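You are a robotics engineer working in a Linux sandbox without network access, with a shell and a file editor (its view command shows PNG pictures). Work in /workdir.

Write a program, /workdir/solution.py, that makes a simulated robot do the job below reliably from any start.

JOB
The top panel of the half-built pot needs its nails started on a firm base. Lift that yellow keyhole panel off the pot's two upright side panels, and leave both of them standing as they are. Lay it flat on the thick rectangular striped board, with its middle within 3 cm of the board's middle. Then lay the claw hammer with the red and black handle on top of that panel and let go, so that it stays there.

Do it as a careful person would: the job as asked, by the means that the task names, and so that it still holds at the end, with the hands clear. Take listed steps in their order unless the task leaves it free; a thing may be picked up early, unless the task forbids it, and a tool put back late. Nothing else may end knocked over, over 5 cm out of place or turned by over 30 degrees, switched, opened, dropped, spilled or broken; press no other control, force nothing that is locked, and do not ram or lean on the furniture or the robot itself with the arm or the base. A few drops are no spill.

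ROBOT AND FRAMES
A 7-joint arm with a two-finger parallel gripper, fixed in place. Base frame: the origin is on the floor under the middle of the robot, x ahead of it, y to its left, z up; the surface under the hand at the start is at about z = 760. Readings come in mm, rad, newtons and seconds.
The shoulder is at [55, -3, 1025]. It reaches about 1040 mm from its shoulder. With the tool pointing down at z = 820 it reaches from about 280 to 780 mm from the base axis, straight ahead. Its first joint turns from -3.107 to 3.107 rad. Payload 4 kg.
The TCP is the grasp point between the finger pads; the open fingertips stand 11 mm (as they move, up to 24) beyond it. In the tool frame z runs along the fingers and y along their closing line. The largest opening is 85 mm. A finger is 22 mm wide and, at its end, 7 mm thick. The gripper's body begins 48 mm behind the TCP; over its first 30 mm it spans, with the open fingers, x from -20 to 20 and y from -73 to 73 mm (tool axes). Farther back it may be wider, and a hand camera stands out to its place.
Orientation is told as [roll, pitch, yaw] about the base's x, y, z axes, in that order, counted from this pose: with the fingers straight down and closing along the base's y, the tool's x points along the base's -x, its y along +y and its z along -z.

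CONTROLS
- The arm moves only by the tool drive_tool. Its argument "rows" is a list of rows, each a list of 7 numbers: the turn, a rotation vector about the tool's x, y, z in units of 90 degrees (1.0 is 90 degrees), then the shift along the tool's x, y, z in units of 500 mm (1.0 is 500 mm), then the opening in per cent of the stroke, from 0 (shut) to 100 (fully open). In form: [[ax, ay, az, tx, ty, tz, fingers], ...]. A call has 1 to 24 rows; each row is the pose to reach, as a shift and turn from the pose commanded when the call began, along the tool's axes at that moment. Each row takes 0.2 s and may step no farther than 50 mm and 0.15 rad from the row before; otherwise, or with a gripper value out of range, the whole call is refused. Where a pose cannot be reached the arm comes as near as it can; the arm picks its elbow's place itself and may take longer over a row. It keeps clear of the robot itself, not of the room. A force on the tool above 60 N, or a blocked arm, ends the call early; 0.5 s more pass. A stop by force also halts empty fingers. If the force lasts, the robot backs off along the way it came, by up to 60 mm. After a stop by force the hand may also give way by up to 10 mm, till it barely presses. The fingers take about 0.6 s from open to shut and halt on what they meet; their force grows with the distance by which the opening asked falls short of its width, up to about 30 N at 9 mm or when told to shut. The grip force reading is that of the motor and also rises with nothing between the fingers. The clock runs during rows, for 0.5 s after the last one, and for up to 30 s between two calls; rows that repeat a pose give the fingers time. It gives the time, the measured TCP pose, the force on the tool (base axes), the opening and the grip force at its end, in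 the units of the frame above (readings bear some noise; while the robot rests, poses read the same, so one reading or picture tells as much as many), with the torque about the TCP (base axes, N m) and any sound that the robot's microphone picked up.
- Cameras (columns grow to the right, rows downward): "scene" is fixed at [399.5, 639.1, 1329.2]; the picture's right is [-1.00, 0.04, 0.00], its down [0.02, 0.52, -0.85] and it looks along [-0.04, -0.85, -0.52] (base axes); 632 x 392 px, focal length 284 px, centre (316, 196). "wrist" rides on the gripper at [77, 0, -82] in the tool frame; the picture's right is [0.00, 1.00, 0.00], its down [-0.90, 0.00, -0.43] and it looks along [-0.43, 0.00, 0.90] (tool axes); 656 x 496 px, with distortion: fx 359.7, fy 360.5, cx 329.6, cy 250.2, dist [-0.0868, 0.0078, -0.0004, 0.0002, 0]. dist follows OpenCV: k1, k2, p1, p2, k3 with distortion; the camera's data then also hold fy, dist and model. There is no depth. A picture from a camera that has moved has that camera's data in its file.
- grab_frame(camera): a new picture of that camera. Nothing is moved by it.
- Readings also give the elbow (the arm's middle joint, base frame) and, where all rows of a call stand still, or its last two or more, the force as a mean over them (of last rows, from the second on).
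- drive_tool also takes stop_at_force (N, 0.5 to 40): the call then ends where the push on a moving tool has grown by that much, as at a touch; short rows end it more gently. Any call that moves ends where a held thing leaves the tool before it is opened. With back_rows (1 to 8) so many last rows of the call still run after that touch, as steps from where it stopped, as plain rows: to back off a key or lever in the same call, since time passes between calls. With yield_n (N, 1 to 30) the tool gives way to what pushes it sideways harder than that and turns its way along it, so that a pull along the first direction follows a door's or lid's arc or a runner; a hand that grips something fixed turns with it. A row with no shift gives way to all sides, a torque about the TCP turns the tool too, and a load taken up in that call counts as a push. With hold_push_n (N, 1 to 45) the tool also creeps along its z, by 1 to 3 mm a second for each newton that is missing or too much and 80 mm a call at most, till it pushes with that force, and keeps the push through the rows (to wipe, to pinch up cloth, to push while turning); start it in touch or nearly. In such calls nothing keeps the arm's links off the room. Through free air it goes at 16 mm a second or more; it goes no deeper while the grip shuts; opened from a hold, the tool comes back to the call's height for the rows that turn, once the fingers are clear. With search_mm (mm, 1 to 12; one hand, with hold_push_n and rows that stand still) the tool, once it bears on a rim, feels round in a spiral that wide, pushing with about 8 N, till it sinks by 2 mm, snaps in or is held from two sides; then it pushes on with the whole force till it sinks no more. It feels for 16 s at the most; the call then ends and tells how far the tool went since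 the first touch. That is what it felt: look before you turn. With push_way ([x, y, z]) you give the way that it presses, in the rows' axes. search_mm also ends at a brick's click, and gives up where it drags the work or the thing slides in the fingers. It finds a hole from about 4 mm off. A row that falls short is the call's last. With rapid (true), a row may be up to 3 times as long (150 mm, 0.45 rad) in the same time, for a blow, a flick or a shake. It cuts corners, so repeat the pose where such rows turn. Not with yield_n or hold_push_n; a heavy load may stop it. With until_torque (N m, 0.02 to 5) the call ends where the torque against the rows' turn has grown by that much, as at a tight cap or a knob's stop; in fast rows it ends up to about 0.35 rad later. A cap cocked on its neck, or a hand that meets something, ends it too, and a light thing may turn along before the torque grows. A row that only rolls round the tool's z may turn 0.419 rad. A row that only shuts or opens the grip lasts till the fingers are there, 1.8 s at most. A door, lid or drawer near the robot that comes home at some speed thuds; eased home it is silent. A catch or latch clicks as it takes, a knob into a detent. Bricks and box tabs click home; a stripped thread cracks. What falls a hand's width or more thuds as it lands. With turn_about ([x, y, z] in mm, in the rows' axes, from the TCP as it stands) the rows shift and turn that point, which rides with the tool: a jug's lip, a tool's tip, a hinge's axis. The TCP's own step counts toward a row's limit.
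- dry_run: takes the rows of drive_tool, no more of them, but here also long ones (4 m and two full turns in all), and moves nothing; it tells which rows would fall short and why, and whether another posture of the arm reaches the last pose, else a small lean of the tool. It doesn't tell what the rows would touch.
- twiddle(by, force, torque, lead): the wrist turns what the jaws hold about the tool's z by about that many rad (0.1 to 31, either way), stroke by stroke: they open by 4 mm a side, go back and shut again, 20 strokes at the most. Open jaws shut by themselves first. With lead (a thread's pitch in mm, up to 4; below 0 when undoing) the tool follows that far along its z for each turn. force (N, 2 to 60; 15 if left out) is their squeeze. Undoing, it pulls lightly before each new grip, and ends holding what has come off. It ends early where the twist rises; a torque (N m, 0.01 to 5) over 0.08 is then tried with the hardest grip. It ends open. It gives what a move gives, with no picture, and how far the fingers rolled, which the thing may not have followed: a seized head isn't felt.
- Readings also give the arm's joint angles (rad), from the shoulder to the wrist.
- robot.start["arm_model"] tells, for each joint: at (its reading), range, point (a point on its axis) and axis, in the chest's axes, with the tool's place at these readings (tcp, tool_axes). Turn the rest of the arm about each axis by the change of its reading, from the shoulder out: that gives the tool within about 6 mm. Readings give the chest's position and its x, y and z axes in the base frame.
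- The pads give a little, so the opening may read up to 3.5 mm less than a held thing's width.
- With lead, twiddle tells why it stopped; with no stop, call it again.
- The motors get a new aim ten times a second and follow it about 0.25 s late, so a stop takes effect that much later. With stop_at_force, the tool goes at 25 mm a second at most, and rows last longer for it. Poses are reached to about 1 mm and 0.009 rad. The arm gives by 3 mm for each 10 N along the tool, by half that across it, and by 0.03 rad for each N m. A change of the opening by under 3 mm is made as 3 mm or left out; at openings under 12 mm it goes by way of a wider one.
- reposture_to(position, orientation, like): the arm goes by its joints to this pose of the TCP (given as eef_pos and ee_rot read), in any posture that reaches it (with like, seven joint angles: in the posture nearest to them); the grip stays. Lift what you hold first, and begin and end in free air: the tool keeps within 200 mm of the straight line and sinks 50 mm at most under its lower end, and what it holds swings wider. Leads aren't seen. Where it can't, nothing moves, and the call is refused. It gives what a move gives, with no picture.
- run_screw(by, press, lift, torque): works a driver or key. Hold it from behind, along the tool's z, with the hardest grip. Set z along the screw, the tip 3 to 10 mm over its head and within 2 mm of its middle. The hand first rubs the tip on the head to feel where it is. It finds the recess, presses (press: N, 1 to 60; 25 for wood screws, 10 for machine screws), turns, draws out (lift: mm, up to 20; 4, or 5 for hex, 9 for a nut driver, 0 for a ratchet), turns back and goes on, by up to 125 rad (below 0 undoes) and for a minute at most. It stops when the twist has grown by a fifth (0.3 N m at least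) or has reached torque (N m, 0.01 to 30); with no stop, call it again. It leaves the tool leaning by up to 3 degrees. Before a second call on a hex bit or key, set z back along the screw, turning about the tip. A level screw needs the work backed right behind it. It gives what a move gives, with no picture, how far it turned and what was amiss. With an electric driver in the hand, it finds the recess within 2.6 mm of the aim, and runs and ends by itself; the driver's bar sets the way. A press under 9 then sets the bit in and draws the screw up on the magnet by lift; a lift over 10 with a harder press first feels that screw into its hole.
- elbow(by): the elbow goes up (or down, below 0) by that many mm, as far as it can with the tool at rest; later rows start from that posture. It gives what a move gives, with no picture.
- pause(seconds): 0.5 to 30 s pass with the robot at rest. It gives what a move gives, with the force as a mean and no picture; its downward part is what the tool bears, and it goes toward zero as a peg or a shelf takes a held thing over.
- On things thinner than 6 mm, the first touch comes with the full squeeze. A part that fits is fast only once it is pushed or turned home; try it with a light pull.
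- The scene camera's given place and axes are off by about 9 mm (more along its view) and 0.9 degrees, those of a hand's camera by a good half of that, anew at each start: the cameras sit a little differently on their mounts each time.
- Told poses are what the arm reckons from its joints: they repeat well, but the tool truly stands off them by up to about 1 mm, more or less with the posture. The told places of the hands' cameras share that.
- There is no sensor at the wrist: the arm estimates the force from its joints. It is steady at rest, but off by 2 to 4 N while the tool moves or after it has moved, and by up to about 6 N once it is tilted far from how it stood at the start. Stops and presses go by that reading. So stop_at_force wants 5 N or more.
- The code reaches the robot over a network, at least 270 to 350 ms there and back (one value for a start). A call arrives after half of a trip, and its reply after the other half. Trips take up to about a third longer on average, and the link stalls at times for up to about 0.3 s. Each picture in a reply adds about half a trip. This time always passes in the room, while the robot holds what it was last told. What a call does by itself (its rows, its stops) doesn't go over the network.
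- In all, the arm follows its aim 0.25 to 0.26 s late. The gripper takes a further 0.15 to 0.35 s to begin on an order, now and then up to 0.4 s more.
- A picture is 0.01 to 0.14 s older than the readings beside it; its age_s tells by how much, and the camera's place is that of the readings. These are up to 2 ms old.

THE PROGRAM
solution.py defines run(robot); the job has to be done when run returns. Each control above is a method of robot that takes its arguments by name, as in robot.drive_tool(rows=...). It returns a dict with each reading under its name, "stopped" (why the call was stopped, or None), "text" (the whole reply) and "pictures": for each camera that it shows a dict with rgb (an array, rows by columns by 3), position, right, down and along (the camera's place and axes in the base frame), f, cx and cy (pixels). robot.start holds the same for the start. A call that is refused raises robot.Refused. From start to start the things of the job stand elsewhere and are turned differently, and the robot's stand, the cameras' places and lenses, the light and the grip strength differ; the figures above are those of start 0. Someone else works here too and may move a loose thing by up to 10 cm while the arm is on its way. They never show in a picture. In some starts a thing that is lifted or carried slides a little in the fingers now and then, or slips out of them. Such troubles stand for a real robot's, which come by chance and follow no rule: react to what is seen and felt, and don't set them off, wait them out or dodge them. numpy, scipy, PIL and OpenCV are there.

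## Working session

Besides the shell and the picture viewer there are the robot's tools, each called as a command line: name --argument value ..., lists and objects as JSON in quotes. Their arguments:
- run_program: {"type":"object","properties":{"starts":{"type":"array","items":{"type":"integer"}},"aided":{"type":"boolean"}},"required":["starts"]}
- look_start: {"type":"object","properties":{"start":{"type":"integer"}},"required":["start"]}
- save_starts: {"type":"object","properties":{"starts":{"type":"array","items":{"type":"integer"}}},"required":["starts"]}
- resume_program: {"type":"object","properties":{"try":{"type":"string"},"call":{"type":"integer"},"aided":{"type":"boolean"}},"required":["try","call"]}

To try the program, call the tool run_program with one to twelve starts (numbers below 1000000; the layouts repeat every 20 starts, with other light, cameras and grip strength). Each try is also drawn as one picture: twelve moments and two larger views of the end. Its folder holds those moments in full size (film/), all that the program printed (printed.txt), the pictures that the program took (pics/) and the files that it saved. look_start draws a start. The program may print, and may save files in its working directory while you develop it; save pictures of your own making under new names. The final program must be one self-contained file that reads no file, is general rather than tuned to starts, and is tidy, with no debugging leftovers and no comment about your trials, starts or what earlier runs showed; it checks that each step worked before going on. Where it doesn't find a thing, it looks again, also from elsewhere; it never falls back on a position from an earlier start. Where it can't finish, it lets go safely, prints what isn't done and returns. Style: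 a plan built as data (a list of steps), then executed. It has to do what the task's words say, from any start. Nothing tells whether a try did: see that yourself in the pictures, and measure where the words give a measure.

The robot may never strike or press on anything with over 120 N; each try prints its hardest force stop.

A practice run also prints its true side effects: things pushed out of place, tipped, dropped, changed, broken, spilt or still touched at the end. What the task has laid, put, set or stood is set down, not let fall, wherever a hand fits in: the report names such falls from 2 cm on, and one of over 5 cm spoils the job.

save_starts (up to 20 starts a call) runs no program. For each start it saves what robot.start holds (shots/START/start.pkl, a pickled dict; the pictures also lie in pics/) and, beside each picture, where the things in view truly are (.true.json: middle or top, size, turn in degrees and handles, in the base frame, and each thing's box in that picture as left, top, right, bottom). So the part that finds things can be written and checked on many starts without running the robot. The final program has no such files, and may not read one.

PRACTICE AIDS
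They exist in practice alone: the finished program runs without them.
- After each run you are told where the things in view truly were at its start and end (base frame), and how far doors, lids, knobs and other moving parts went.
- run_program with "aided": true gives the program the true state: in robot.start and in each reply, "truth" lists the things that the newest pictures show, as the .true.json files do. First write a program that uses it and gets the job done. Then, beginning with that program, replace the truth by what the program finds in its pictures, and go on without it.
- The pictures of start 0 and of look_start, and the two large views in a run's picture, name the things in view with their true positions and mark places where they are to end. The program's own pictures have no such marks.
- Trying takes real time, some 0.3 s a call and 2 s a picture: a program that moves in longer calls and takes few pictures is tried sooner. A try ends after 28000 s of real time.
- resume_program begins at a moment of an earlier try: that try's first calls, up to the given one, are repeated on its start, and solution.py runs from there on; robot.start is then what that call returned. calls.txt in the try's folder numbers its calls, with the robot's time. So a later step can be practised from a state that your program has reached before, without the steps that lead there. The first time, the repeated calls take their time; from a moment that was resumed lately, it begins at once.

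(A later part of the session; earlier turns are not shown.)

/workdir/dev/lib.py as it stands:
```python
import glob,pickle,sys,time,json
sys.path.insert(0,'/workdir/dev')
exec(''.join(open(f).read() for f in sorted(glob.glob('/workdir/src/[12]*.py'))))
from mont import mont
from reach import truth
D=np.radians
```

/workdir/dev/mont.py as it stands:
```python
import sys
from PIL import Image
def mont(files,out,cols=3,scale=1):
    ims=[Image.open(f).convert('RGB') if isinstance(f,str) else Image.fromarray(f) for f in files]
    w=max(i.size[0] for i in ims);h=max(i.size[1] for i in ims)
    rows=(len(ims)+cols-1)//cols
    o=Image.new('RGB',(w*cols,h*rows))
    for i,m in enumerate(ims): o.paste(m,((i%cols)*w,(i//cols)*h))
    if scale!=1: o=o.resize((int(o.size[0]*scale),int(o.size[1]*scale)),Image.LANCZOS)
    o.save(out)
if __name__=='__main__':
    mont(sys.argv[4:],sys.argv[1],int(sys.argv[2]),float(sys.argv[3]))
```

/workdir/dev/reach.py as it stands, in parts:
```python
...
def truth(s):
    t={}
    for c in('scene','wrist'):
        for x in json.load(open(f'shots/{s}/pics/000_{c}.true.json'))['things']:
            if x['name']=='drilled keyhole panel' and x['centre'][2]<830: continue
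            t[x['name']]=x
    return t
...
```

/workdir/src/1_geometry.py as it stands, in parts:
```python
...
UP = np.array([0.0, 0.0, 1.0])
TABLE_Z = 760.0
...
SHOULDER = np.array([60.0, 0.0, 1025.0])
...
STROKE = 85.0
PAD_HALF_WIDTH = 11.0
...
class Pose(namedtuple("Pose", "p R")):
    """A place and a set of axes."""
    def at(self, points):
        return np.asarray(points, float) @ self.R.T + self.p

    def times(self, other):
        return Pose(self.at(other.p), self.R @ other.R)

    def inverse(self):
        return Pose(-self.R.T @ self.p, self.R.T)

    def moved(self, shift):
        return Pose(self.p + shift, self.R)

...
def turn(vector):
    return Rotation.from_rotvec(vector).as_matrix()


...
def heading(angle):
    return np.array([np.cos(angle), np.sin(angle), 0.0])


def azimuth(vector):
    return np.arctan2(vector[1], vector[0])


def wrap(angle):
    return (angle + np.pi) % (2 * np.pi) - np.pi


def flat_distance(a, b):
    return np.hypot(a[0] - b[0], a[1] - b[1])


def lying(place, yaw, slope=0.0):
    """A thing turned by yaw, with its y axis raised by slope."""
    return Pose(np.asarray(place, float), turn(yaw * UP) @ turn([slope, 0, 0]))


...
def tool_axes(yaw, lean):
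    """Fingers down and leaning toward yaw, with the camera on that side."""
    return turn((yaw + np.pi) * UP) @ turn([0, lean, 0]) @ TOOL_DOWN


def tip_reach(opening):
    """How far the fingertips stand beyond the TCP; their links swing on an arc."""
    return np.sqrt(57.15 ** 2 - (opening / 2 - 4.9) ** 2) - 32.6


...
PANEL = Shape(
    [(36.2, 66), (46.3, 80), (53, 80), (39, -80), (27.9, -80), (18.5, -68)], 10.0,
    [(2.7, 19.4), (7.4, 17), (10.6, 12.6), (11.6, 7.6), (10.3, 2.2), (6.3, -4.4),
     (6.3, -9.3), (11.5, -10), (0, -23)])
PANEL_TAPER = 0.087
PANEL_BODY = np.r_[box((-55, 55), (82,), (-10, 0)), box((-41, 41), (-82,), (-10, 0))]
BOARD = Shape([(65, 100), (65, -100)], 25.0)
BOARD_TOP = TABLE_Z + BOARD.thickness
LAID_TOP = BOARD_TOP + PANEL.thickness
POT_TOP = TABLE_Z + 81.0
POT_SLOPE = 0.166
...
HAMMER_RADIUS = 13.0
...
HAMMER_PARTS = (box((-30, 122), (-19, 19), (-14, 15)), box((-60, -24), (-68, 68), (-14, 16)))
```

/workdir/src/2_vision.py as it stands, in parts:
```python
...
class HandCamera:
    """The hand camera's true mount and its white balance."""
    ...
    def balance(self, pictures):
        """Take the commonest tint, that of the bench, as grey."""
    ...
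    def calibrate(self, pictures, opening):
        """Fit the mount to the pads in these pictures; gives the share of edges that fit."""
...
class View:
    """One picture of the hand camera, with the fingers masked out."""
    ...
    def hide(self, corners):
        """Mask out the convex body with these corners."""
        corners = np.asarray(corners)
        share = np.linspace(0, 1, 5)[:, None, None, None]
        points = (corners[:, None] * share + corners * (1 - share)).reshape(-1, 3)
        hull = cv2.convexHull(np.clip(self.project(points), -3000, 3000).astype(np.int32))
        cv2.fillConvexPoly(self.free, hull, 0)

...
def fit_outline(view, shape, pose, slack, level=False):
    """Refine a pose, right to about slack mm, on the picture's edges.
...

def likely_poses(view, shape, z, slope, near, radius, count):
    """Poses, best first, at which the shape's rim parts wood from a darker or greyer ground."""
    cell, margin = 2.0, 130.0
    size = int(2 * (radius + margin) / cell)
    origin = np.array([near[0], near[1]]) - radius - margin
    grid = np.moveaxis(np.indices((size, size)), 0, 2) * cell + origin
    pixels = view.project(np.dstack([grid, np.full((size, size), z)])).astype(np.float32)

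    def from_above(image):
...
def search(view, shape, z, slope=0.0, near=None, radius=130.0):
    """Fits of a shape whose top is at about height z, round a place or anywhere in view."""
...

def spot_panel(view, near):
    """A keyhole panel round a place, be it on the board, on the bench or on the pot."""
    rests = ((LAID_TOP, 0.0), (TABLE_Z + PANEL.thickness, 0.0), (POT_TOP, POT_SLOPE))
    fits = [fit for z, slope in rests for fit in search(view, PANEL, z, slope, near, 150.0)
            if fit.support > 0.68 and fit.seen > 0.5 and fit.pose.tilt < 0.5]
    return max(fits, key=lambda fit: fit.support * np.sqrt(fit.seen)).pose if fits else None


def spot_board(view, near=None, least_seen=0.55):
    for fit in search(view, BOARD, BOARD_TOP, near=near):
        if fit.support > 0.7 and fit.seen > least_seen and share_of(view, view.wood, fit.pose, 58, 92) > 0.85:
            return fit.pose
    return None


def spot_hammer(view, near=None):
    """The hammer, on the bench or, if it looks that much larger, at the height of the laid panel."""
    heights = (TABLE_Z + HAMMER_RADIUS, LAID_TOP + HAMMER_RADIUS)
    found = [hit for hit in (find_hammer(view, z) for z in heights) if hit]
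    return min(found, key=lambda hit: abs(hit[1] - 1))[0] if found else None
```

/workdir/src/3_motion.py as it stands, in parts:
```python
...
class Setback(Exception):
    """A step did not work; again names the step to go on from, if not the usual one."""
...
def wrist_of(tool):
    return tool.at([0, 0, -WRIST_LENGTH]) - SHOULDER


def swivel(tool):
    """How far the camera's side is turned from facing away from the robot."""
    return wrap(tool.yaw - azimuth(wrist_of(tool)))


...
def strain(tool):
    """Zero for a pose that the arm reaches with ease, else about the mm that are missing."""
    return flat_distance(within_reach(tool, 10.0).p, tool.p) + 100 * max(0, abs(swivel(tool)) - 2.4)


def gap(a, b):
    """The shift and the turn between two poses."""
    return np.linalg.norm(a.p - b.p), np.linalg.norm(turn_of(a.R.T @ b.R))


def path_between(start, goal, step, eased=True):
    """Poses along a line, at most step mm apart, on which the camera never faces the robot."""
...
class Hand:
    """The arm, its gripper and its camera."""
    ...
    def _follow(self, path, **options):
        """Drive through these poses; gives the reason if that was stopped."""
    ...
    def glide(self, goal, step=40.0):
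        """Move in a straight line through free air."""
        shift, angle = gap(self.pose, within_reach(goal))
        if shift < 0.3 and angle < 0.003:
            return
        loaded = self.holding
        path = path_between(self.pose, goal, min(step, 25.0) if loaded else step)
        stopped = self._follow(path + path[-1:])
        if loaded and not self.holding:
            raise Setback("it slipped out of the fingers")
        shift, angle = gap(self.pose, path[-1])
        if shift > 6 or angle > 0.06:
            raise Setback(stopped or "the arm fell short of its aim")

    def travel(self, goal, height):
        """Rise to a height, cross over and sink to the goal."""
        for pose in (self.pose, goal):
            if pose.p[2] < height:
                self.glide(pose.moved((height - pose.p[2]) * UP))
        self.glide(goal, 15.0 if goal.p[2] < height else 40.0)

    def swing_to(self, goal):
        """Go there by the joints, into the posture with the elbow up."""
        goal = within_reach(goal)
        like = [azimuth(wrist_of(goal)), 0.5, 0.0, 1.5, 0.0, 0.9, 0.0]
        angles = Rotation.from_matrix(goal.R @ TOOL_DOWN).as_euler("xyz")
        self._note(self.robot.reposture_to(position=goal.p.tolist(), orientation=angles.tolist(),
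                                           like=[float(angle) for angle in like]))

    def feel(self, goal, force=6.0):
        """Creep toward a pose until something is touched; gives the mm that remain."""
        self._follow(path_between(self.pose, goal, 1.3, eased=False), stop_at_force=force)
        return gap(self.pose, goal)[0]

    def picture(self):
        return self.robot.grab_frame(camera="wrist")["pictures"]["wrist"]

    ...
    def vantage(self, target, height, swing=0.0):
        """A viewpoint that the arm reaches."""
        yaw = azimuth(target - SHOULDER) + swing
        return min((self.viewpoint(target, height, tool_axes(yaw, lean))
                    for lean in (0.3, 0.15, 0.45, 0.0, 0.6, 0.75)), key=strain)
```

```bash
cd /workdir && python - <<'EOF'
s=open('src/3_motion.py').read()
s=s.replace('''    def travel(self, goal, height):
        """Rise to a height, cross over and sink to the goal."""
        for pose in (self.pose, goal):
            if pose.p[2] < height:
                self.glide(pose.moved((height - pose.p[2]) * UP))
        self.glide(goal, 15.0 if goal.p[2] < height else 40.0)
''','''    def rise(self, height):
        if self.pose.p[2] < height - 3:
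            self.glide(self.pose.moved((height - self.pose.p[2]) * UP), 25.0)

    def travel(self, goal, height):
        """Go to a pose, by way of that height unless it is close by."""
        if flat_distance(self.pose.p, goal.p) > 45 or gap(self.pose, goal)[1] > 0.3:
            self.rise(height)
            self.glide(goal.moved(max(0.0, height - goal.p[2]) * UP))
        self.glide(goal, 15.0 if goal.p[2] < height else 40.0)
''')
s=s.replace('''    def feel(self, goal, force=6.0):
        """Creep toward a pose until something is touched; gives the mm that remain."""
        self._follow(path_between(self.pose, goal, 1.3, eased=False), stop_at_force=force)
        return gap(self.pose, goal)[0]
''','''    def feel(self, goal, slack):
        """Creep toward a pose until something is touched; tells if less than slack mm remain."""
        for force in (5.0, 9.0):
            self._follow(path_between(self.pose, goal, 1.3, eased=False), stop_at_force=force)
            if gap(self.pose, goal)[0] < slack:
                return True
        return False
''')
s=s.replace("if shift < 0.3 and angle < 0.003:","if shift < 1.0 and angle < 0.01:")
open('src/3_motion.py','w').write(s)
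s=open('src/2_vision.py').read()
a=s.index('def spot_panel'); b=s.index('def spot_board')
s=s[:a]+'''def spot_panel(view, near=None):
    """A keyhole panel round a place, whatever it rests on; else one that is flat on the bench."""
    rests = [(TABLE_Z + PANEL.thickness, 0.0)]
    if near is not None:
        rests += [(LAID_TOP, 0.0), (POT_TOP, POT_SLOPE)]
    fits = [fit for z, slope in rests for fit in search(view, PANEL, z, slope, near)
            if fit.support > 0.68 and fit.seen > 0.45 and fit.pose.tilt < 0.5
            and (near is not None or fit.pose.p[2] < BOARD_TOP)]
    return max(fits, key=lambda fit: fit.support * np.sqrt(fit.seen)).pose if fits else None


'''+s[b:]
s=s.replace('''def spot_board(view, near=None, least_seen=0.55):''','''def spot_board(view, near=None):''').replace("fit.seen > least_seen","fit.seen > 0.4")
s=s.replace('''heights = (TABLE_Z + HAMMER_RADIUS, LAID_TOP + HAMMER_RADIUS)
    found = [hit for hit in (find_hammer(view, z) for z in heights) if hit]''','''found = [hit for z in (TABLE_Z, LAID_TOP) if (hit := find_hammer(view, z + HAMMER_RADIUS))]''')
s=s.replace('''def likely_poses(''','''def refit(view, shape, pose, level=False):
    """Fit a shape that should be within a centimetre of this pose."""
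    return fit_outline(view, shape, fit_outline(view, shape, pose, 8.0, level).pose, 3.0, level)


def likely_poses(''')
open('src/2_vision.py','w').write(s)
EOF
cat > src/4_job.py <<'EOF'


# ---------------------------------------------------------------- the job

CLEAR_Z = TABLE_Z + 220.0
CARRY_Z = TABLE_Z + 145.0
PANEL_OPENING = 47.0
PANEL_PINCH = 35.0
HAMMER_NECK = 23.0
OFF_MIDDLE = 20.0


def panel_grips(depth):
    """Tool poses, in the panel's axes, with one finger in the keyhole and one at a long edge."""
    for side in (-1, 1):
        for yaw in np.array([-0.5, 0.5]) * np.pi - side * PANEL_TAPER:
            for lean in np.radians([25, 30, 35, 40, 45, 50]):
                axes = tool_axes(yaw, lean)
                behind = depth * np.tan(lean)
                ahead = min(depth / np.tan(lean), 2 * PAD_HALF_WIDTH * np.cos(lean))
                corner = np.array([27.5 * side, -5.0, -depth]) - (ahead - behind) / 2 * heading(yaw)
                yield Pose(corner + axes @ [PAD_HALF_WIDTH, 0, -tip_reach(PANEL_PINCH)], axes)


def hammer_grips(hammer):
    """Tool poses across the hammer's neck, upright or leaning away from the robot."""
    lean_axis = heading(azimuth(hammer.p - SHOULDER) - np.pi / 2)
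    for yaw in (hammer.yaw, hammer.yaw + np.pi):
        for lean in np.radians([0, 4, 8, 12, 18, 24]):
            axes = turn(lean * lean_axis) @ tool_axes(yaw, 0.0)
            low = PAD_HALF_WIDTH * abs(axes[2, 0]) + HAMMER_NECK * abs(axes[2, 1])
            tips = hammer.p + axes[:, 2] * (HAMMER_RADIUS - 2.5 - low) / -axes[2, 2]
            yield Pose(tips - tip_reach(HAMMER_NECK) * axes[:, 2], axes)


def lean_of(tool):
    return np.pi - tool.tilt


class Thing:
    """One of the job's things: how it is spotted, what it hides and where it was last seen."""

    def __init__(self, name, spot, parts=()):
        self.name, self.spot, self.parts = name, spot, parts
        self.pose = None


class Job:
    def __init__(self, robot):
        self.hand = Hand(robot)
        self.hammer = Thing("hammer", spot_hammer, HAMMER_PARTS)
        self.panel = Thing("panel", spot_pot, (PANEL_BODY,))
        self.board = Thing("board", spot_board)
        self.pictures = [robot.start["pictures"]["wrist"]]
        bearing = azimuth(self.hand.pose.p - SHOULDER)
        self.unseen = [SHOULDER * [1, 1, 0] + radius * heading(bearing + swing) + TABLE_Z * UP
                       for swing in (0, 0.6, -0.6, 1.2, -1.2) for radius in (520, 790)]
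        self.focus = self.unseen[0]
        self.open_ground = None
        self.load = self.held = self.refuge = self.hammer_home = None

    # Looking.

    def overview(self):
        """Take a picture of the nearest part of the bench that has none yet."""
        self.unseen.sort(key=lambda spot: flat_distance(spot, self.focus))
        self.hand.travel(self.hand.vantage(self.unseen.pop(0), 500.0), CLEAR_Z)
        self.pictures.append(self.hand.picture())

    def look(self, thing):
        """A view for finding a thing, with what may lie on it, or is held, masked out."""
        view = self.hand.look()
        if self.load:
            self.load.pose = view.tool.times(self.held)
        if self.load is self.panel:
            fit = refit(view, PANEL, self.panel.pose)
            if fit.support > 0.7:
                self.panel.pose, self.held = fit.pose, view.tool.inverse().times(fit.pose)
        pile = [self.hammer, self.panel, self.board]
        for other in pile[:pile.index(thing)]:
            for part in other.parts if other.pose else ():
                view.hide(other.pose.at(part))
        return view

    def guesses(self, thing):
        """Where a thing may be: its last place, then wherever an overview shows it."""
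        if thing.pose:
            yield thing.pose.p
        index = 1
        while not self.load and (index < len(self.pictures) or self.unseen):
            if index == len(self.pictures):
                self.overview()
            pose = thing.spot(View(self.pictures[index], self.hand.camera, STROKE))
            if pose:
                yield pose.p
            index += 1

    def viewpoints(self, target):
        """Poses from which to look at a place; a load is kept as it is and looked past."""
        hand = self.hand
        if not self.load:
            return [hand.vantage(target, height, swing)
                    for height, swing in ((330, 0.0), (430, 0.7), (290, -0.7))]
        poses = [hand.viewpoint(target, height, hand.pose.R, side * 0.55)
                 for height in (310, 400) for side in (-1, 1)]
        return sorted(poses, key=lambda pose: flat_distance(pose.p, self.open_ground))

    def find(self, thing):
        if not self.load and self.hand.asked != STROKE:
            self.hand.rise(CLEAR_Z)
            self.hand.grip(STROKE)
        for guess in self.guesses(thing):
            for viewpoint in self.viewpoints(guess):
                self.hand.travel(viewpoint, CLEAR_Z)
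                pose = thing.spot(self.look(thing), guess)
                if pose:
                    thing.pose, self.focus = pose, pose.p
                    return
        raise Setback(f"the {thing.name} is not in sight")

    # Handling.

    def awkwardness(self, tool):
        """Least where the arm reaches well and leans over the bench that it has crossed."""
        away = abs(wrap(tool.yaw + np.pi - azimuth(self.open_ground - tool.p)))
        return strain(tool) + strain(tool.moved(45 * UP)) + 4 * away + 30 * max(0, away - 1.7)

    def tool_for(self, place):
        """The tool's pose that puts the load at a place."""
        return place.times(self.held.inverse())

    def grasp(self, thing, narrowest, widest):
        self.hand.grip(0)
        if not narrowest < self.hand.opening < widest:
            raise Setback(f"the fingers shut to {self.hand.opening:.0f} mm, not on the {thing.name}")
        self.load, self.held, self.refuge = thing, self.hand.pose.inverse().times(thing.pose), thing.pose

    def release(self):
        if self.load:
            self.load.pose = self.hand.pose.times(self.held)
        self.load = None
        self.hand.grip(PANEL_OPENING)
        self.hand.glide(self.hand.pose.moved(35 * UP), 8.0)

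    def put_down(self, place):
        tool = self.tool_for(place)
        self.hand.travel(tool.moved(8 * UP), CARRY_Z)
        if not self.hand.feel(tool.moved(-30 * UP), 36.0):
            raise Setback(f"the {self.load.name} is held up above its place")
        self.release()

    def let_go(self):
        """Set down whatever is still held, and take the hand clear."""
        if self.load and self.hand.holding:
            self.put_down(self.refuge)
        elif self.load:
            fallen = self.load
            self.release()
            fallen.pose = lying([*fallen.pose.p[:2], BOARD_TOP], fallen.pose.yaw)
        elif self.hand.asked == 0:
            self.release()
        self.hand.rise(CLEAR_Z)

    def check_panel_place(self, again=None):
        panel = self.panel.pose
        if (flat_distance(panel.p, self.board.pose.p) > OFF_MIDDLE or panel.tilt > 0.12
                or abs(panel.p[2] - LAID_TOP) > 14):
            raise Setback("the panel is not flat on the board's middle", again)

    # The steps.

    def measure_camera(self):
        hand = self.hand
        hand.swing_to(hand.vantage(self.focus, 500.0))
        hand.grip(STROKE)
        while self.unseen:
            self.overview()
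            if len(self.pictures) >= 3:
                hand.camera.balance(self.pictures)
                if hand.camera.calibrate(self.pictures, hand.opening) > 0.7:
                    return
        raise Setback("the fingers are not clear in the pictures")

    def find_panel(self):
        self.find(self.panel)
        if self.open_ground is None:
            self.open_ground = (self.panel.pose.p + SHOULDER) / 2

    def find_board(self):
        self.find(self.board)

    def find_hammer(self):
        self.find(self.hammer)
        self.hammer_home = self.hammer_home or self.hammer.pose

    def lift_panel(self):
        hand, panel = self.hand, self.panel
        on_pot = panel.pose.p[2] > POT_TOP - 20
        depth = 11.5 if on_pot else 8.5
        grip = min(panel_grips(depth),
                   key=lambda grip: self.awkwardness(panel.pose.times(grip)) + 10 * lean_of(grip))

        def above(height):
            return panel.pose.times(grip.moved(height * UP))

        hand.grip(PANEL_OPENING)
        for clearance in (70, 20, 20, 20):
            hand.travel(above(depth + clearance), CLEAR_Z)
            fit = refit(self.look(panel), PANEL, panel.pose)
            if fit.support < 0.65:
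                raise Setback("the panel is no longer where it was seen")
            moved, panel.pose = gap(fit.pose, panel.pose)[0], fit.pose
            if clearance == 20 and moved < 4:
                break
        hand.glide(above(depth + 5), 8.0)
        if not hand.feel(above(0), 3.0):
            raise Setback("a finger missed the keyhole")
        panel.spot = spot_panel
        self.grasp(panel, PANEL_PINCH - 5, PANEL_PINCH + 8)
        hand.glide(hand.pose.moved(20 * UP), 5.0)
        hand.rise(CARRY_Z)

    def lay_panel(self):
        hand, board = self.hand, self.board

        def place(twist):
            return lying([*board.pose.p[:2], LAID_TOP], board.pose.yaw + twist)

        for _ in range(4):
            twist = min(np.radians(np.arange(0, 360, 15)), key=lambda twist: (
                self.awkwardness(self.tool_for(place(twist))) + 14 * abs(np.sin(twist))))
            self.refuge = place(twist)
            for height in (90, 12):
                tool = self.tool_for(place(twist))
                hand.travel(tool.moved(height * UP - 15 * heading(tool.yaw)), CARRY_Z)
                view = self.look(board)
            fit = refit(view, BOARD, board.pose, level=True)
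            if fit.support > 0.85 and gap(fit.pose, board.pose)[0] < 10:
                board.pose = fit.pose
                self.put_down(place(twist))
                return
            self.find(board)
        raise Setback("the board is not under the panel")

    def check_panel(self):
        self.find(self.panel)
        self.find(self.board)
        self.check_panel_place("lift the panel")

    def lift_hammer(self):
        hand, hammer = self.hand, self.hammer

        def grip():
            return min(hammer_grips(hammer.pose), key=lambda tool: (
                strain(tool) + 20 * lean_of(tool) + 3 * abs(wrap(tool.yaw - hammer.pose.yaw))))

        hand.grip(60)
        for _ in range(3):
            hand.travel(grip().moved(45 * UP + 35 * hammer.pose.R[:, 0]), CLEAR_Z)
            pose = spot_hammer(self.look(hammer))
            if not pose:
                raise Setback("the hammer is no longer where it was seen")
            moved, hammer.pose = gap(pose, hammer.pose)[0], pose
            if moved < 12:
                break
        tool = grip()
        hand.grip(46)
        hand.travel(tool.moved(35 * UP), CLEAR_Z)
        if not hand.feel(tool, 2.0):
            hand.glide(hand.pose.moved(7 * UP), 5.0)
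        self.grasp(hammer, HAMMER_NECK - 6, HAMMER_NECK + 12)
        self.refuge = self.hammer_home
        hand.glide(hand.pose.moved(20 * UP), 5.0)
        hand.rise(CARRY_Z)

    def lay_hammer(self):
        hand, panel = self.hand, self.panel

        def place(way):
            """Along the panel, with the head toward its wide end (1) or its narrow end (-1)."""
            neck = [*panel.pose.at([0, 13 * way, 0])[:2], LAID_TOP + HAMMER_RADIUS]
            return lying(neck, panel.pose.yaw - way * np.pi / 2)

        for _ in range(4):
            way = min((1, -1), key=lambda way: strain(self.tool_for(place(way))) - 5 * way)
            hand.travel(self.tool_for(place(way)).moved(25 * UP), CARRY_Z)
            fit = refit(self.look(panel), PANEL, panel.pose, level=True)
            if fit.support > 0.65 and gap(fit.pose, panel.pose)[0] < 10:
                self.put_down(place(way))
                return
            self.find(panel)
            self.find(self.board)
            self.check_panel_place("check the panel")
        raise Setback("the panel is not under the hammer")

    def check_all(self):
        for thing in (self.hammer, self.panel, self.board):
            self.find(thing)
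        neck = self.panel.pose.inverse().at(self.hammer.pose.p)
        if abs(neck[0]) > 22 or abs(neck[1]) > 40 or self.hammer.pose.p[2] < LAID_TOP:
            raise Setback("the hammer is not on the panel")
        self.check_panel_place()


Step = namedtuple("Step", "name action again")

PLAN = [
    Step("measure the camera", Job.measure_camera, "measure the camera"),
    Step("find the panel", Job.find_panel, "find the panel"),
    Step("find the board", Job.find_board, "find the board"),
    Step("lift the panel", Job.lift_panel, "find the panel"),
    Step("lay the panel on the board", Job.lay_panel, "find the panel"),
    Step("check the panel", Job.check_panel, "check the panel"),
    Step("find the hammer", Job.find_hammer, "find the hammer"),
    Step("lift the hammer", Job.lift_hammer, "find the hammer"),
    Step("lay the hammer on the panel", Job.lay_hammer, "find the hammer"),
    Step("check the result", Job.check_all, "find the hammer"),
]
SETBACKS_PER_STEP = 4


def run(robot):
    job = Job(robot)
    names = [step.name for step in PLAN]
    setbacks = []
    index = 0
    while index < len(PLAN):
        step = PLAN[index]
        try:
            step.action(job)
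            index += 1
        except (Setback, robot.Refused) as trouble:
            print(f"{step.name}: {trouble}")
            job.let_go()
            setbacks.append(step.name)
            if setbacks.count(step.name) >= SETBACKS_PER_STEP:
                print("Not done: " + ", ".join(names[index:]))
                return
            index = names.index(getattr(trouble, "again", None) or step.again)
    print("Done: the panel lies on the board and the hammer on the panel.")
EOF
cat > dev/log.py <<'EOF'


# ---- development logging
import pickle as _pk, time as _tm
_L=[]; _P=[]; _run=run
def _log(*a): _L.append(' '.join(str(x) for x in a))
def _ps(p): return None if p is None else '%s y%.1f t%.1f'%(np.round(p.p,1),np.degrees(p.yaw),np.degrees(p.tilt))
class _R:
    def __init__(s,r): s.r=r; s.start=r.start; s.Refused=r.Refused; s.last=r.start; s.n=0
    def __getattr__(s,n):
        def f(**k):
            o=getattr(s.r,n)(**k); s.n+=1
            if n=='grab_frame':
                _P.append((_S[0],s.last['width'],o['pictures']['wrist'],o.get('truth'))); _log('  #%d pic%d'%(s.n,len(_P)-1),[(t['name'][-9:],t['centre'],t['yaw'],t['tilt']) for t in o.get('truth') or [] if 'centre' in t and 'drill ' not in t['name']+' '])
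            else:
                s.last=o; _log('  #%d %s n%d t%.0f'%(s.n,n[:5],len(k.get('rows',[])),o['t']),k.get('stop_at_force',''),o['eef_pos'],np.round(o['ee_rot'],2),'F',o['ft_force'],'M',o['moment'],'w',o['width'],'q',np.round(o['joint angles'],1).tolist(),(o['stopped'] or '')[:90],o.get('sound') or '')
            return o
        return f
_S=['']
def _wrap(name):
    g=globals()[name]
    def f(*a,**k):
        o=g(*a,**k)
        _log('   ',name,('%s s%.2f/%.2f'%(_ps(o.pose),o.support,o.seen) if isinstance(o,Fit) else ['%s s%.2f/%.2f'%(_ps(x.pose),x.support,x.seen) for x in o[:1]] if isinstance(o,list) else _ps(o)))
        return o
    globals()[name]=f
for _n in('refit','search','spot_pot','spot_panel','spot_board','spot_hammer'): _wrap(_n)
_cal=HandCamera.calibrate
def _c(s,*a):
    q=_cal(s,*a); _log('    calib %.2f'%q,s.error.round(3)); _CAM[:]=[s.error,s.white]; return q
_CAM=[]; HandCamera.calibrate=_c
def _step(st):
    def f(job):
        _S[0]=st.name; _log('STEP',st.name)
        try: st.action(job)
        except Exception as e: _log('SETBACK',st.name,repr(e)); raise
    return Step(st.name,f,st.again)
PLAN=[_step(s) for s in PLAN]
def run(robot):
    try: _run(_R(robot))
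    finally:
        open('log.txt','w').write('\n'.join(_L)); _pk.dump(({k:v for k,v in robot.start.items()},_CAM,_P),open('pics.pkl','wb'))
EOF
cat > build.sh <<'EOF'
#!/bin/sh
cd /workdir; cat src/1_geometry.py src/2_vision.py src/3_motion.py src/4_job.py > solution.py
[ "$1" = dev ] && cat dev/log.py >> solution.py
python -c "import ast;ast.parse(open('solution.py').read())"; wc -l solution.py
EOF
chmod +x build.sh; ./build.sh dev; python --version; sed -i 's/\[12\]\*/[1234]*/' dev/lib.py
cat > dev/t_plan.py <<'EOF'
exec(open('dev/lib.py').read())
for s in range(20):
    T=truth(s); st=pickle.load(open(f'shots/{s}/start.pkl','rb'))
    class R: start=st
    j=Job(R); t=T['drilled keyhole panel']; P=lying(np.array(t['centre'])+[0,0,5],D(t['yaw']),POT_SLOPE); j.open_ground=(P.p+SHOULDER)/2
    g=min(panel_grips(11.5),key=lambda g:j.awkwardness(P.times(g))+10*lean_of(g)); tool=P.times(g)
    j.held=g.inverse(); b=T['scrap board']; by=D(b['yaw'])
    place=lambda tw: lying([*b['centre'][:2],LAID_TOP],by+tw)
    tw=min(np.radians(np.arange(0,360,15)),key=lambda tw:j.awkwardness(j.tool_for(place(tw)))+14*abs(np.sin(tw))); t2=j.tool_for(place(tw))
    h=T['claw hammer']; a=D(h['yaw']); H=lying(np.array(h['centre'])-30*heading(a)+8*heading(a+np.pi/2),a)
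    t3=min(hammer_grips(H),key=lambda t:strain(t)+20*lean_of(t)+3*abs(wrap(t.yaw-H.yaw)))
    print(s,'grip',g.p.round(1),'lean %.0f span %.0f'%(np.degrees(lean_of(g)),np.linalg.norm(wrist_of(tool))),'| twist %.0f swivel %.0f strain %.0f wristdir %.0f'%(np.degrees(tw),np.degrees(swivel(t2)),strain(t2),np.degrees(wrap(t2.yaw+np.pi-P.yaw+D(38)))),len(path_between(tool,t2,25)),'| hammer lean %.0f swivel %.0f strain %.0f'%(np.degrees(lean_of(t3)),np.degrees(swivel(t3)),strain(t3)),(t3.p-H.p).round(1))
EOF
python dev/t_plan.py
```

```text
1066 solution.py
Python 3.13.15
0 grip [-28.1   2.1  14.1] lean 25 span 696 | twist 180 swivel -20 strain 0 wristdir -179 28 | hammer lean 0 swivel -102 strain 0 [ 0.   0.  13.7]
1 grip [-28.1   2.1  14.1] lean 25 span 708 | twist 180 swivel 132 strain 0 wristdir -63 45 | hammer lean 0 swivel -97 strain 0 [ 0.   0.  13.7]
2 grip [-28.1   2.1  14.1] lean 25 span 696 | twist 0 swivel 40 strain 0 wristdir -151 25 | hammer lean 0 swivel -102 strain 0 [ 0.   0.  13.7]
3 grip [-28.2   3.4  13.8] lean 35 span 696 | twist 0 swivel 92 strain 0 wristdir -102 35 | hammer lean 0 swivel -108 strain 0 [ 0.   0.  13.7]
4 grip [-28.2   3.4  13.8] lean 35 span 701 | twist 180 swivel 11 strain 0 wristdir -155 20 | hammer lean 0 swivel -121 strain 0 [ 0.   0.  13.7]
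5 grip [-28.1   2.1  14.1] lean 25 span 696 | twist 0 swivel 13 strain 0 wristdir -161 28 | hammer lean 0 swivel -102 strain 0 [ 0.   0.  13.7]
6 grip [-28.2   3.4  13.8] lean 35 span 710 | twist 0 swivel 29 strain 0 wristdir -174 18 | hammer lean 0 swivel -99 strain 0 [ 0.   0.  13.7]
7 grip [-28.2   3.4  13.3] lean 40 span 700 | twist 0 swivel -25 strain 0 wristdir 167 27 | hammer lean 0 swivel -95 strain 0 [ 0.   0.  13.7]
8 grip [-28.2   3.4  13.8] lean 35 span 691 | twist 0 swivel 74 strain 0 wristdir -150 22 | hammer lean 0 swivel -90 strain 0 [ 0.   0.  13.7]
9 grip [-28.2   3.4  13.8] lean 35 span 696 | twist 30 swivel 43 strain 0 wristdir -155 24 | hammer lean 0 swivel -108 strain 0 [ 0.   0.  13.7]
10 grip [-28.2   3.6  12.6] lean 45 span 693 | twist 0 swivel 72 strain 0 wristdir -149 23 | hammer lean 0 swivel -92 strain 0 [ 0.   0.  13.7]
11 grip [-28.1   2.1  14.1] lean 25 span 708 | twist 180 swivel 13 strain 0 wristdir -164 25 | hammer lean 0 swivel -97 strain 0 [ 0.   0.  13.7]
12 grip [-28.2   3.6  11.8] lean 50 span 703 | twist 180 swivel 121 strain 0 wristdir -100 35 | hammer lean 8 swivel -90 strain 0 [-0.5  2.3 16.6]
13 grip [-28.2   3.6  11.8] lean 50 span 716 | twist 0 swivel 40 strain 0 wristdir -112 32 | hammer lean 0 swivel 34 strain 0 [ 0.   0.  13.7]
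14 grip [-28.2   3.4  13.8] lean 35 span 691 | twist 195 swivel 45 strain 0 wristdir -161 27 | hammer lean 0 swivel -90 strain 0 [ 0.   0.  13.7]
15 grip [-28.1   2.1  14.1] lean 25 span 696 | twist 180 swivel 130 strain 0 wristdir -58 47 | hammer lean 0 swivel -102 strain 0 [ 0.   0.  13.7]
16 grip [-28.2   3.4  13.8] lean 35 span 694 | twist 0 swivel 118 strain 0 wristdir -67 44 | hammer lean 0 swivel -112 strain 0 [ 0.   0.  13.7]
17 grip [-28.2   3.4  13.3] lean 40 span 700 | twist 0 swivel 2 strain 0 wristdir 175 23 | hammer lean 0 swivel -95 strain 0 [ 0.   0.  13.7]
18 grip [-28.2   3.4  13.8] lean 35 span 701 | twist 180 swivel 118 strain 0 wristdir -74 42 | hammer lean 0 swivel -103 strain 0 [ 0.   0.  13.7]
19 grip [-28.2   3.4  13.3] lean 40 span 698 | twist 0 swivel -41 strain 0 wristdir 176 24 | hammer lean 0 swivel -118 strain 0 [ 0.   0.  13.7]
```

run_program --starts '[0,1,12,13]' --aided true

```text
start 0: the program crashed; ended at 13 s after 5 calls; force stops 0; side effects: work panel doesn't lie flat; picture: runs/006_start0/film.png
truly, at the start (base frame, mm): drilled keyhole panel middle [812.0, -177.0, 836.0], turned 38.0 degrees; scrap board middle [468.0, 134.0, 772.0], turned -94.0 degrees; claw hammer middle [593.0, -238.0, 773.0], turned -123.0 degrees; plain panel middle [841.0, -146.0, 798.0], turned 123.0 degrees; plain panel middle [776.0, -197.0, 798.0], turned 133.0 degrees; drill trigger middle [399.0, -479.0, 785.0], slid to -0.0 (shut 0.0, open 8.0); electric drill middle [410.0, -472.0, 784.0], turned -8.0 degrees
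truly, at the end (base frame, mm): drilled keyhole panel middle [812.0, -177.0, 836.0], turned 38.0 degrees; scrap board middle [468.0, 134.0, 772.0], turned -94.0 degrees; claw hammer middle [593.0, -238.0, 773.0], turned -123.0 degrees; plain panel middle [841.0, -146.0, 798.0], turned 123.0 degrees; plain panel middle [776.0, -197.0, 798.0], turned 133.0 degrees; electric drill middle [410.0, -472.0, 784.0], turned -8.0 degrees; drill trigger middle [399.0, -479.0, 785.0], slid to -0.0 (shut 0.0, open 8.0); drill chuck middle [500.0, -544.0, 791.0], turned to -0.0 degrees (shut 0.0, open 360.0); pliers handle middle [524.0, -639.0, 767.0], turned to 0.0 degrees (shut 0.0, open 30.0); pliers middle [553.0, -650.0, 768.0], turned 44.0 degrees
truly, parts that move: drill trigger slides from 0 (shut) to 8 (open) mm: -0 at the start, -0 to -0 on the way, -0 at the end; drill chuck turns from 0 (shut) to 360 (open) degrees: -0 at the start, -0 to -0 on the way, -0 at the end; pliers handle turns from 0 (shut) to 30 (open) degrees: 0 at the start, 0 to 0 on the way, 0 at the end
Traceback (most recent call last):
  File "solution.py", line 1064, in run
    try: _run(_R(robot))
         ~~~~^^^^^^^^^^^
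  File "solution.py", line 1014, in run
    step.action(job)
    ~~~~~~~~~~~^^^^^
  File "solution.py", line 1059, in f
    try: st.action(job)
         ~~~~~~~~~^^^^^
  File "solution.py", line 861, in measure_camera
    self.overview()
    ~~~~~~~~~~~~~^^
  File "solution.py", line 752, in overview
    self.pictures.append(self.hand.picture())
                         ~~~~~~~~~~~~~~~~~^^
  File "solution.py", line 667, in picture
    return self.robot.grab_frame(camera="wrist")["pictures"]["wrist"]
           ~~~~~~~~~~~~~~~~~~~~~^^^^^^^^^^^^^^^^
  File "solution.py", line 1038, in f
    _P.append((_S[0],s.last['width'],o['pictures']['wrist'],o.get('truth'))); _log('  #%d pic%d'%(s.n,len(_P)-1),[(t['name'][-9:],t['centre'],t['yaw'],t['tilt']) for t in o.get('truth') or [] if 'centre' in t and 'drill ' not in t['name']+' '])
                                                                                                                                              ~^^^^^^^
KeyError: 'yaw'

start 1: the program crashed; ended at 113 s after 48 calls; force stops 0; side effects: work panel is still touched; scrap board is still touched; work panel doesn't lie flat; picture: runs/006_start1/film.png
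truly, at the start (base frame, mm): drilled keyhole panel middle [812.0, -227.0, 836.0], turned 38.0 degrees; scrap board middle [510.0, -35.0, 772.0], turned 22.0 degrees; claw hammer middle [593.0, -288.0, 773.0], turned -123.0 degrees; plain panel middle [841.0, -196.0, 798.0], turned 123.0 degrees; plain panel middle [776.0, -247.0, 798.0], turned 133.0 degrees; wooden pot middle [572.0, 253.0, 841.0], turned -88.0 degrees; wooden pot middle [673.0, 268.0, 842.0], turned -89.0 degrees; wooden pot middle [664.0, 372.0, 841.0], turned -88.0 degrees; wooden pot middle [665.0, 475.0, 841.0], turned 2.0 degrees; wooden pot middle [810.0, 264.0, 841.0], turned -86.0 degrees; wooden pot middle [787.0, 381.0, 842.0], turned -85.0 degrees
truly, at the end (base frame, mm): drilled keyhole panel middle [510.0, -44.0, 800.0], turned -157.0 degrees; scrap board middle [510.0, -35.0, 772.0], turned 22.0 degrees; claw hammer middle [593.0, -288.0, 773.0], turned -123.0 degrees; plain panel middle [841.0, -196.0, 798.0], turned 123.0 degrees; plain panel middle [776.0, -247.0, 798.0], turned 133.0 degrees; rubber mat middle [828.0, -44.0, 761.0], turned -90.0 degrees; drilled keyhole panel middle [821.0, 61.0, 799.0], turned -118.0 degrees; drilled keyhole panel middle [843.0, 88.0, 793.0], turned -109.0 degrees; drilled keyhole panel middle [864.0, 89.0, 783.0], turned -111.0 degrees; wooden pot middle [810.0, 264.0, 841.0], turned -86.0 degrees; clear tub middle [748.0, -378.0, 789.0], turned -121.0 degrees
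lay the panel on the board: the arm fell short of its aim
Traceback (most recent call last):
  File "solution.py", line 1014, in run
    step.action(job)
    ~~~~~~~~~~~^^^^^
  File "solution.py", line 1059, in f
    try: st.action(job)
         ~~~~~~~~~^^^^^
  File "solution.py", line 919, in lay_panel
    hand.travel(tool.moved(height * UP - 15 * heading(tool.yaw)), CARRY_Z)
    ~~~~~~~~~~~^^^^^^^^^^^^^^^^^^^^^^^^^^^^^^^^^^^^^^^^^^^^^^^^^^^^^^^^^^^
  File "solution.py", line 648, in travel
    self.glide(goal, 15.0 if goal.p[2] < height else 40.0)
    ~~~~~~~~~~^^^^^^^^^^^^^^^^^^^^^^^^^^^^^^^^^^^^^^^^^^^^
  File "solution.py", line 637, in glide
    raise Setback(stopped or "the arm fell short of its aim")
<run_path>.Setback: the arm fell short of its aim

During handling of the above exception, another exception occurred:

Traceback (most recent call last):
  File "solution.py", line 1064, in run
    try: _run(_R(robot))
         ~~~~^^^^^^^^^^^
  File "solution.py", line 1018, in run
    job.let_go()
    ~~~~~~~~~~^^
  File "solution.py", line 839, in let_go
    self.put_down(self.refuge)
    ~~~~~~~~~~~~~^^^^^^^^^^^^^
  File "solution.py", line 831, in put_down
    self.hand.travel(tool.moved(8 * UP), CARRY_Z)
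    ~~~~~~~~~~~~~~~~^^^^^^^^^^^^^^^^^^^^^^^^^^^^^
  File "solution.py", line 648, in travel
    self.glide(goal, 15.0 if goal.p[2] < height else 40.0)
    ~~~~~~~~~~^^^^^^^^^^^^^^^^^^^^^^^^^^^^^^^^^^^^^^^^^^^^
  File "solution.py", line 637, in glide
    raise Setback(stopped or "the arm fell short of its aim")
<run_path>.Setback: the arm fell short of its aim

start 12: the program crashed; ended at 39 s after 20 calls; force stops 0; side effects: work panel doesn't lie flat; picture: runs/006_start12/film.png
truly, at the start (base frame, mm): drilled keyhole panel middle [379.0, -841.0, 836.0], turned -7.0 degrees; scrap board middle [280.0, -440.0, 772.0], turned -60.0 degrees; claw hammer middle [180.0, -729.0, 773.0], turned -168.0 degrees; plain panel middle [421.0, -839.0, 798.0], turned 78.0 degrees; plain panel middle [339.0, -829.0, 798.0], turned 88.0 degrees; drill trigger middle [-127.0, -762.0, 785.0], slid to -0.0 (shut 0.0, open 8.0); electric drill middle [-114.0, -765.0, 784.0], turned -53.0 degrees
truly, at the end (base frame, mm): drilled keyhole panel middle [379.0, -841.0, 836.0], turned -7.0 degrees; scrap board middle [280.0, -440.0, 772.0], turned -60.0 degrees; claw hammer middle [180.0, -729.0, 773.0], turned -168.0 degrees; plain panel middle [421.0, -839.0, 798.0], turned 78.0 degrees; plain panel middle [339.0, -829.0, 798.0], turned 88.0 degrees; wooden pot middle [548.0, -332.0, 841.0], turned -133.0 degrees; tool drawer middle [272.0, -371.0, 636.0], slid to 0.0 (shut 0.0, open 300.0); wooden pot middle [630.0, -392.0, 842.0], turned -134.0 degrees
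truly, parts that move: drill trigger slides from 0 (shut) to 8 (open) mm: -0 at the start, -0 to -0 on the way, -0 at the end; drill chuck turns from 0 (shut) to 360 (open) degrees: -0 at the start, -0 to -0 on the way, -0 at the end; tool drawer slides from 0 (shut) to 300 (open) mm: 0 at the start, 0 to 0 on the way, 0 at the end
Traceback (most recent call last):
  File "solution.py", line 1064, in run
    try: _run(_R(robot))
         ~~~~^^^^^^^^^^^
  File "solution.py", line 1014, in run
    step.action(job)
    ~~~~~~~~~~~^^^^^
  File "solution.py", line 1059, in f
    try: st.action(job)
         ~~~~~~~~~^^^^^
  File "solution.py", line 874, in find_board
    self.find(self.board)
    ~~~~~~~~~^^^^^^^^^^^^
  File "solution.py", line 799, in find
    pose = thing.spot(self.look(thing), guess)
                      ~~~~~~~~~^^^^^^^
  File "solution.py", line 756, in look
    view = self.hand.look()
  File "solution.py", line 670, in look
    view = View(self.picture(), self.camera, self.opening)
                ~~~~~~~~~~~~^^
  File "solution.py", line 667, in picture
    return self.robot.grab_frame(camera="wrist")["pictures"]["wrist"]
           ~~~~~~~~~~~~~~~~~~~~~^^^^^^^^^^^^^^^^
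  File "solution.py", line 1038, in f
    _P.append((_S[0],s.last['width'],o['pictures']['wrist'],o.get('truth'))); _log('  #%d pic%d'%(s.n,len(_P)-1),[(t['name'][-9:],t['centre'],t['yaw'],t['tilt']) for t in o.get('truth') or [] if 'centre' in t and 'drill ' not in t['name']+' '])
                                                                                                                                              ~^^^^^^^
KeyError: 'yaw'

start 13: the program crashed; ended at 46 s after 21 calls; force stops 0; side effects: work panel doesn't lie flat; picture: runs/006_start13/film.png
truly, at the start (base frame, mm): drilled keyhole panel middle [812.0, 273.0, 836.0], turned 38.0 degrees; scrap board middle [533.0, 449.0, 772.0], turned 153.0 degrees; claw hammer middle [593.0, 212.0, 773.0], turned -123.0 degrees; plain panel middle [841.0, 304.0, 798.0], turned 123.0 degrees; plain panel middle [776.0, 253.0, 798.0], turned 133.0 degrees
truly, at the end (base frame, mm): drilled keyhole panel middle [812.0, 273.0, 836.0], turned 38.0 degrees; scrap board middle [533.0, 449.0, 772.0], turned 153.0 degrees; claw hammer middle [593.0, 212.0, 773.0], turned -123.0 degrees; plain panel middle [841.0, 304.0, 798.0], turned 123.0 degrees; plain panel middle [776.0, 253.0, 798.0], turned 133.0 degrees; tool drawer middle [405.0, 530.0, 636.0], slid to 0.0 (shut 0.0, open 300.0); wooden pot middle [572.0, 753.0, 841.0], turned -88.0 degrees; nail middle [700.0, 135.0, 763.0], turned -15.0 degrees; nail middle [692.0, 121.0, 763.0], turned -28.0 degrees; rubber mat middle [828.0, 457.0, 761.0], turned -90.0 degrees; drilled keyhole panel middle [821.0, 561.0, 799.0], turned -118.0 degrees; clear tub middle [748.0, 122.0, 789.0], turned -121.0 degrees; wooden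 pot middle [673.0, 768.0, 842.0], turned -89.0 degrees
truly, parts that move: drill trigger slides from 0 (shut) to 8 (open) mm: -0 at the start, -0 to -0 on the way, -0 at the end; tool drawer slides from 0 (shut) to 300 (open) mm: 0 at the start, 0 to 0 on the way, 0 at the end
Traceback (most recent call last):
  File "solution.py", line 1064, in run
    try: _run(_R(robot))
         ~~~~^^^^^^^^^^^
  File "solution.py", line 1014, in run
    step.action(job)
    ~~~~~~~~~~~^^^^^
  File "solution.py", line 1059, in f
    try: st.action(job)
         ~~~~~~~~~^^^^^
  File "solution.py", line 874, in find_board
    self.find(self.board)
    ~~~~~~~~~^^^^^^^^^^^^
  File "solution.py", line 799, in find
    pose = thing.spot(self.look(thing), guess)
                      ~~~~~~~~~^^^^^^^
  File "solution.py", line 756, in look
    view = self.hand.look()
  File "solution.py", line 670, in look
    view = View(self.picture(), self.camera, self.opening)
                ~~~~~~~~~~~~^^
  File "solution.py", line 667, in picture
    return self.robot.grab_frame(camera="wrist")["pictures"]["wrist"]
           ~~~~~~~~~~~~~~~~~~~~~^^^^^^^^^^^^^^^^
  File "solution.py", line 1038, in f
    _P.append((_S[0],s.last['width'],o['pictures']['wrist'],o.get('truth'))); _log('  #%d pic%d'%(s.n,len(_P)-1),[(t['name'][-9:],t['centre'],t['yaw'],t['tilt']) for t in o.get('truth') or [] if 'centre' in t and 'drill ' not in t['name']+' '])
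                                                                                                                                              ~^^^^^^^
KeyError: 'yaw'
```

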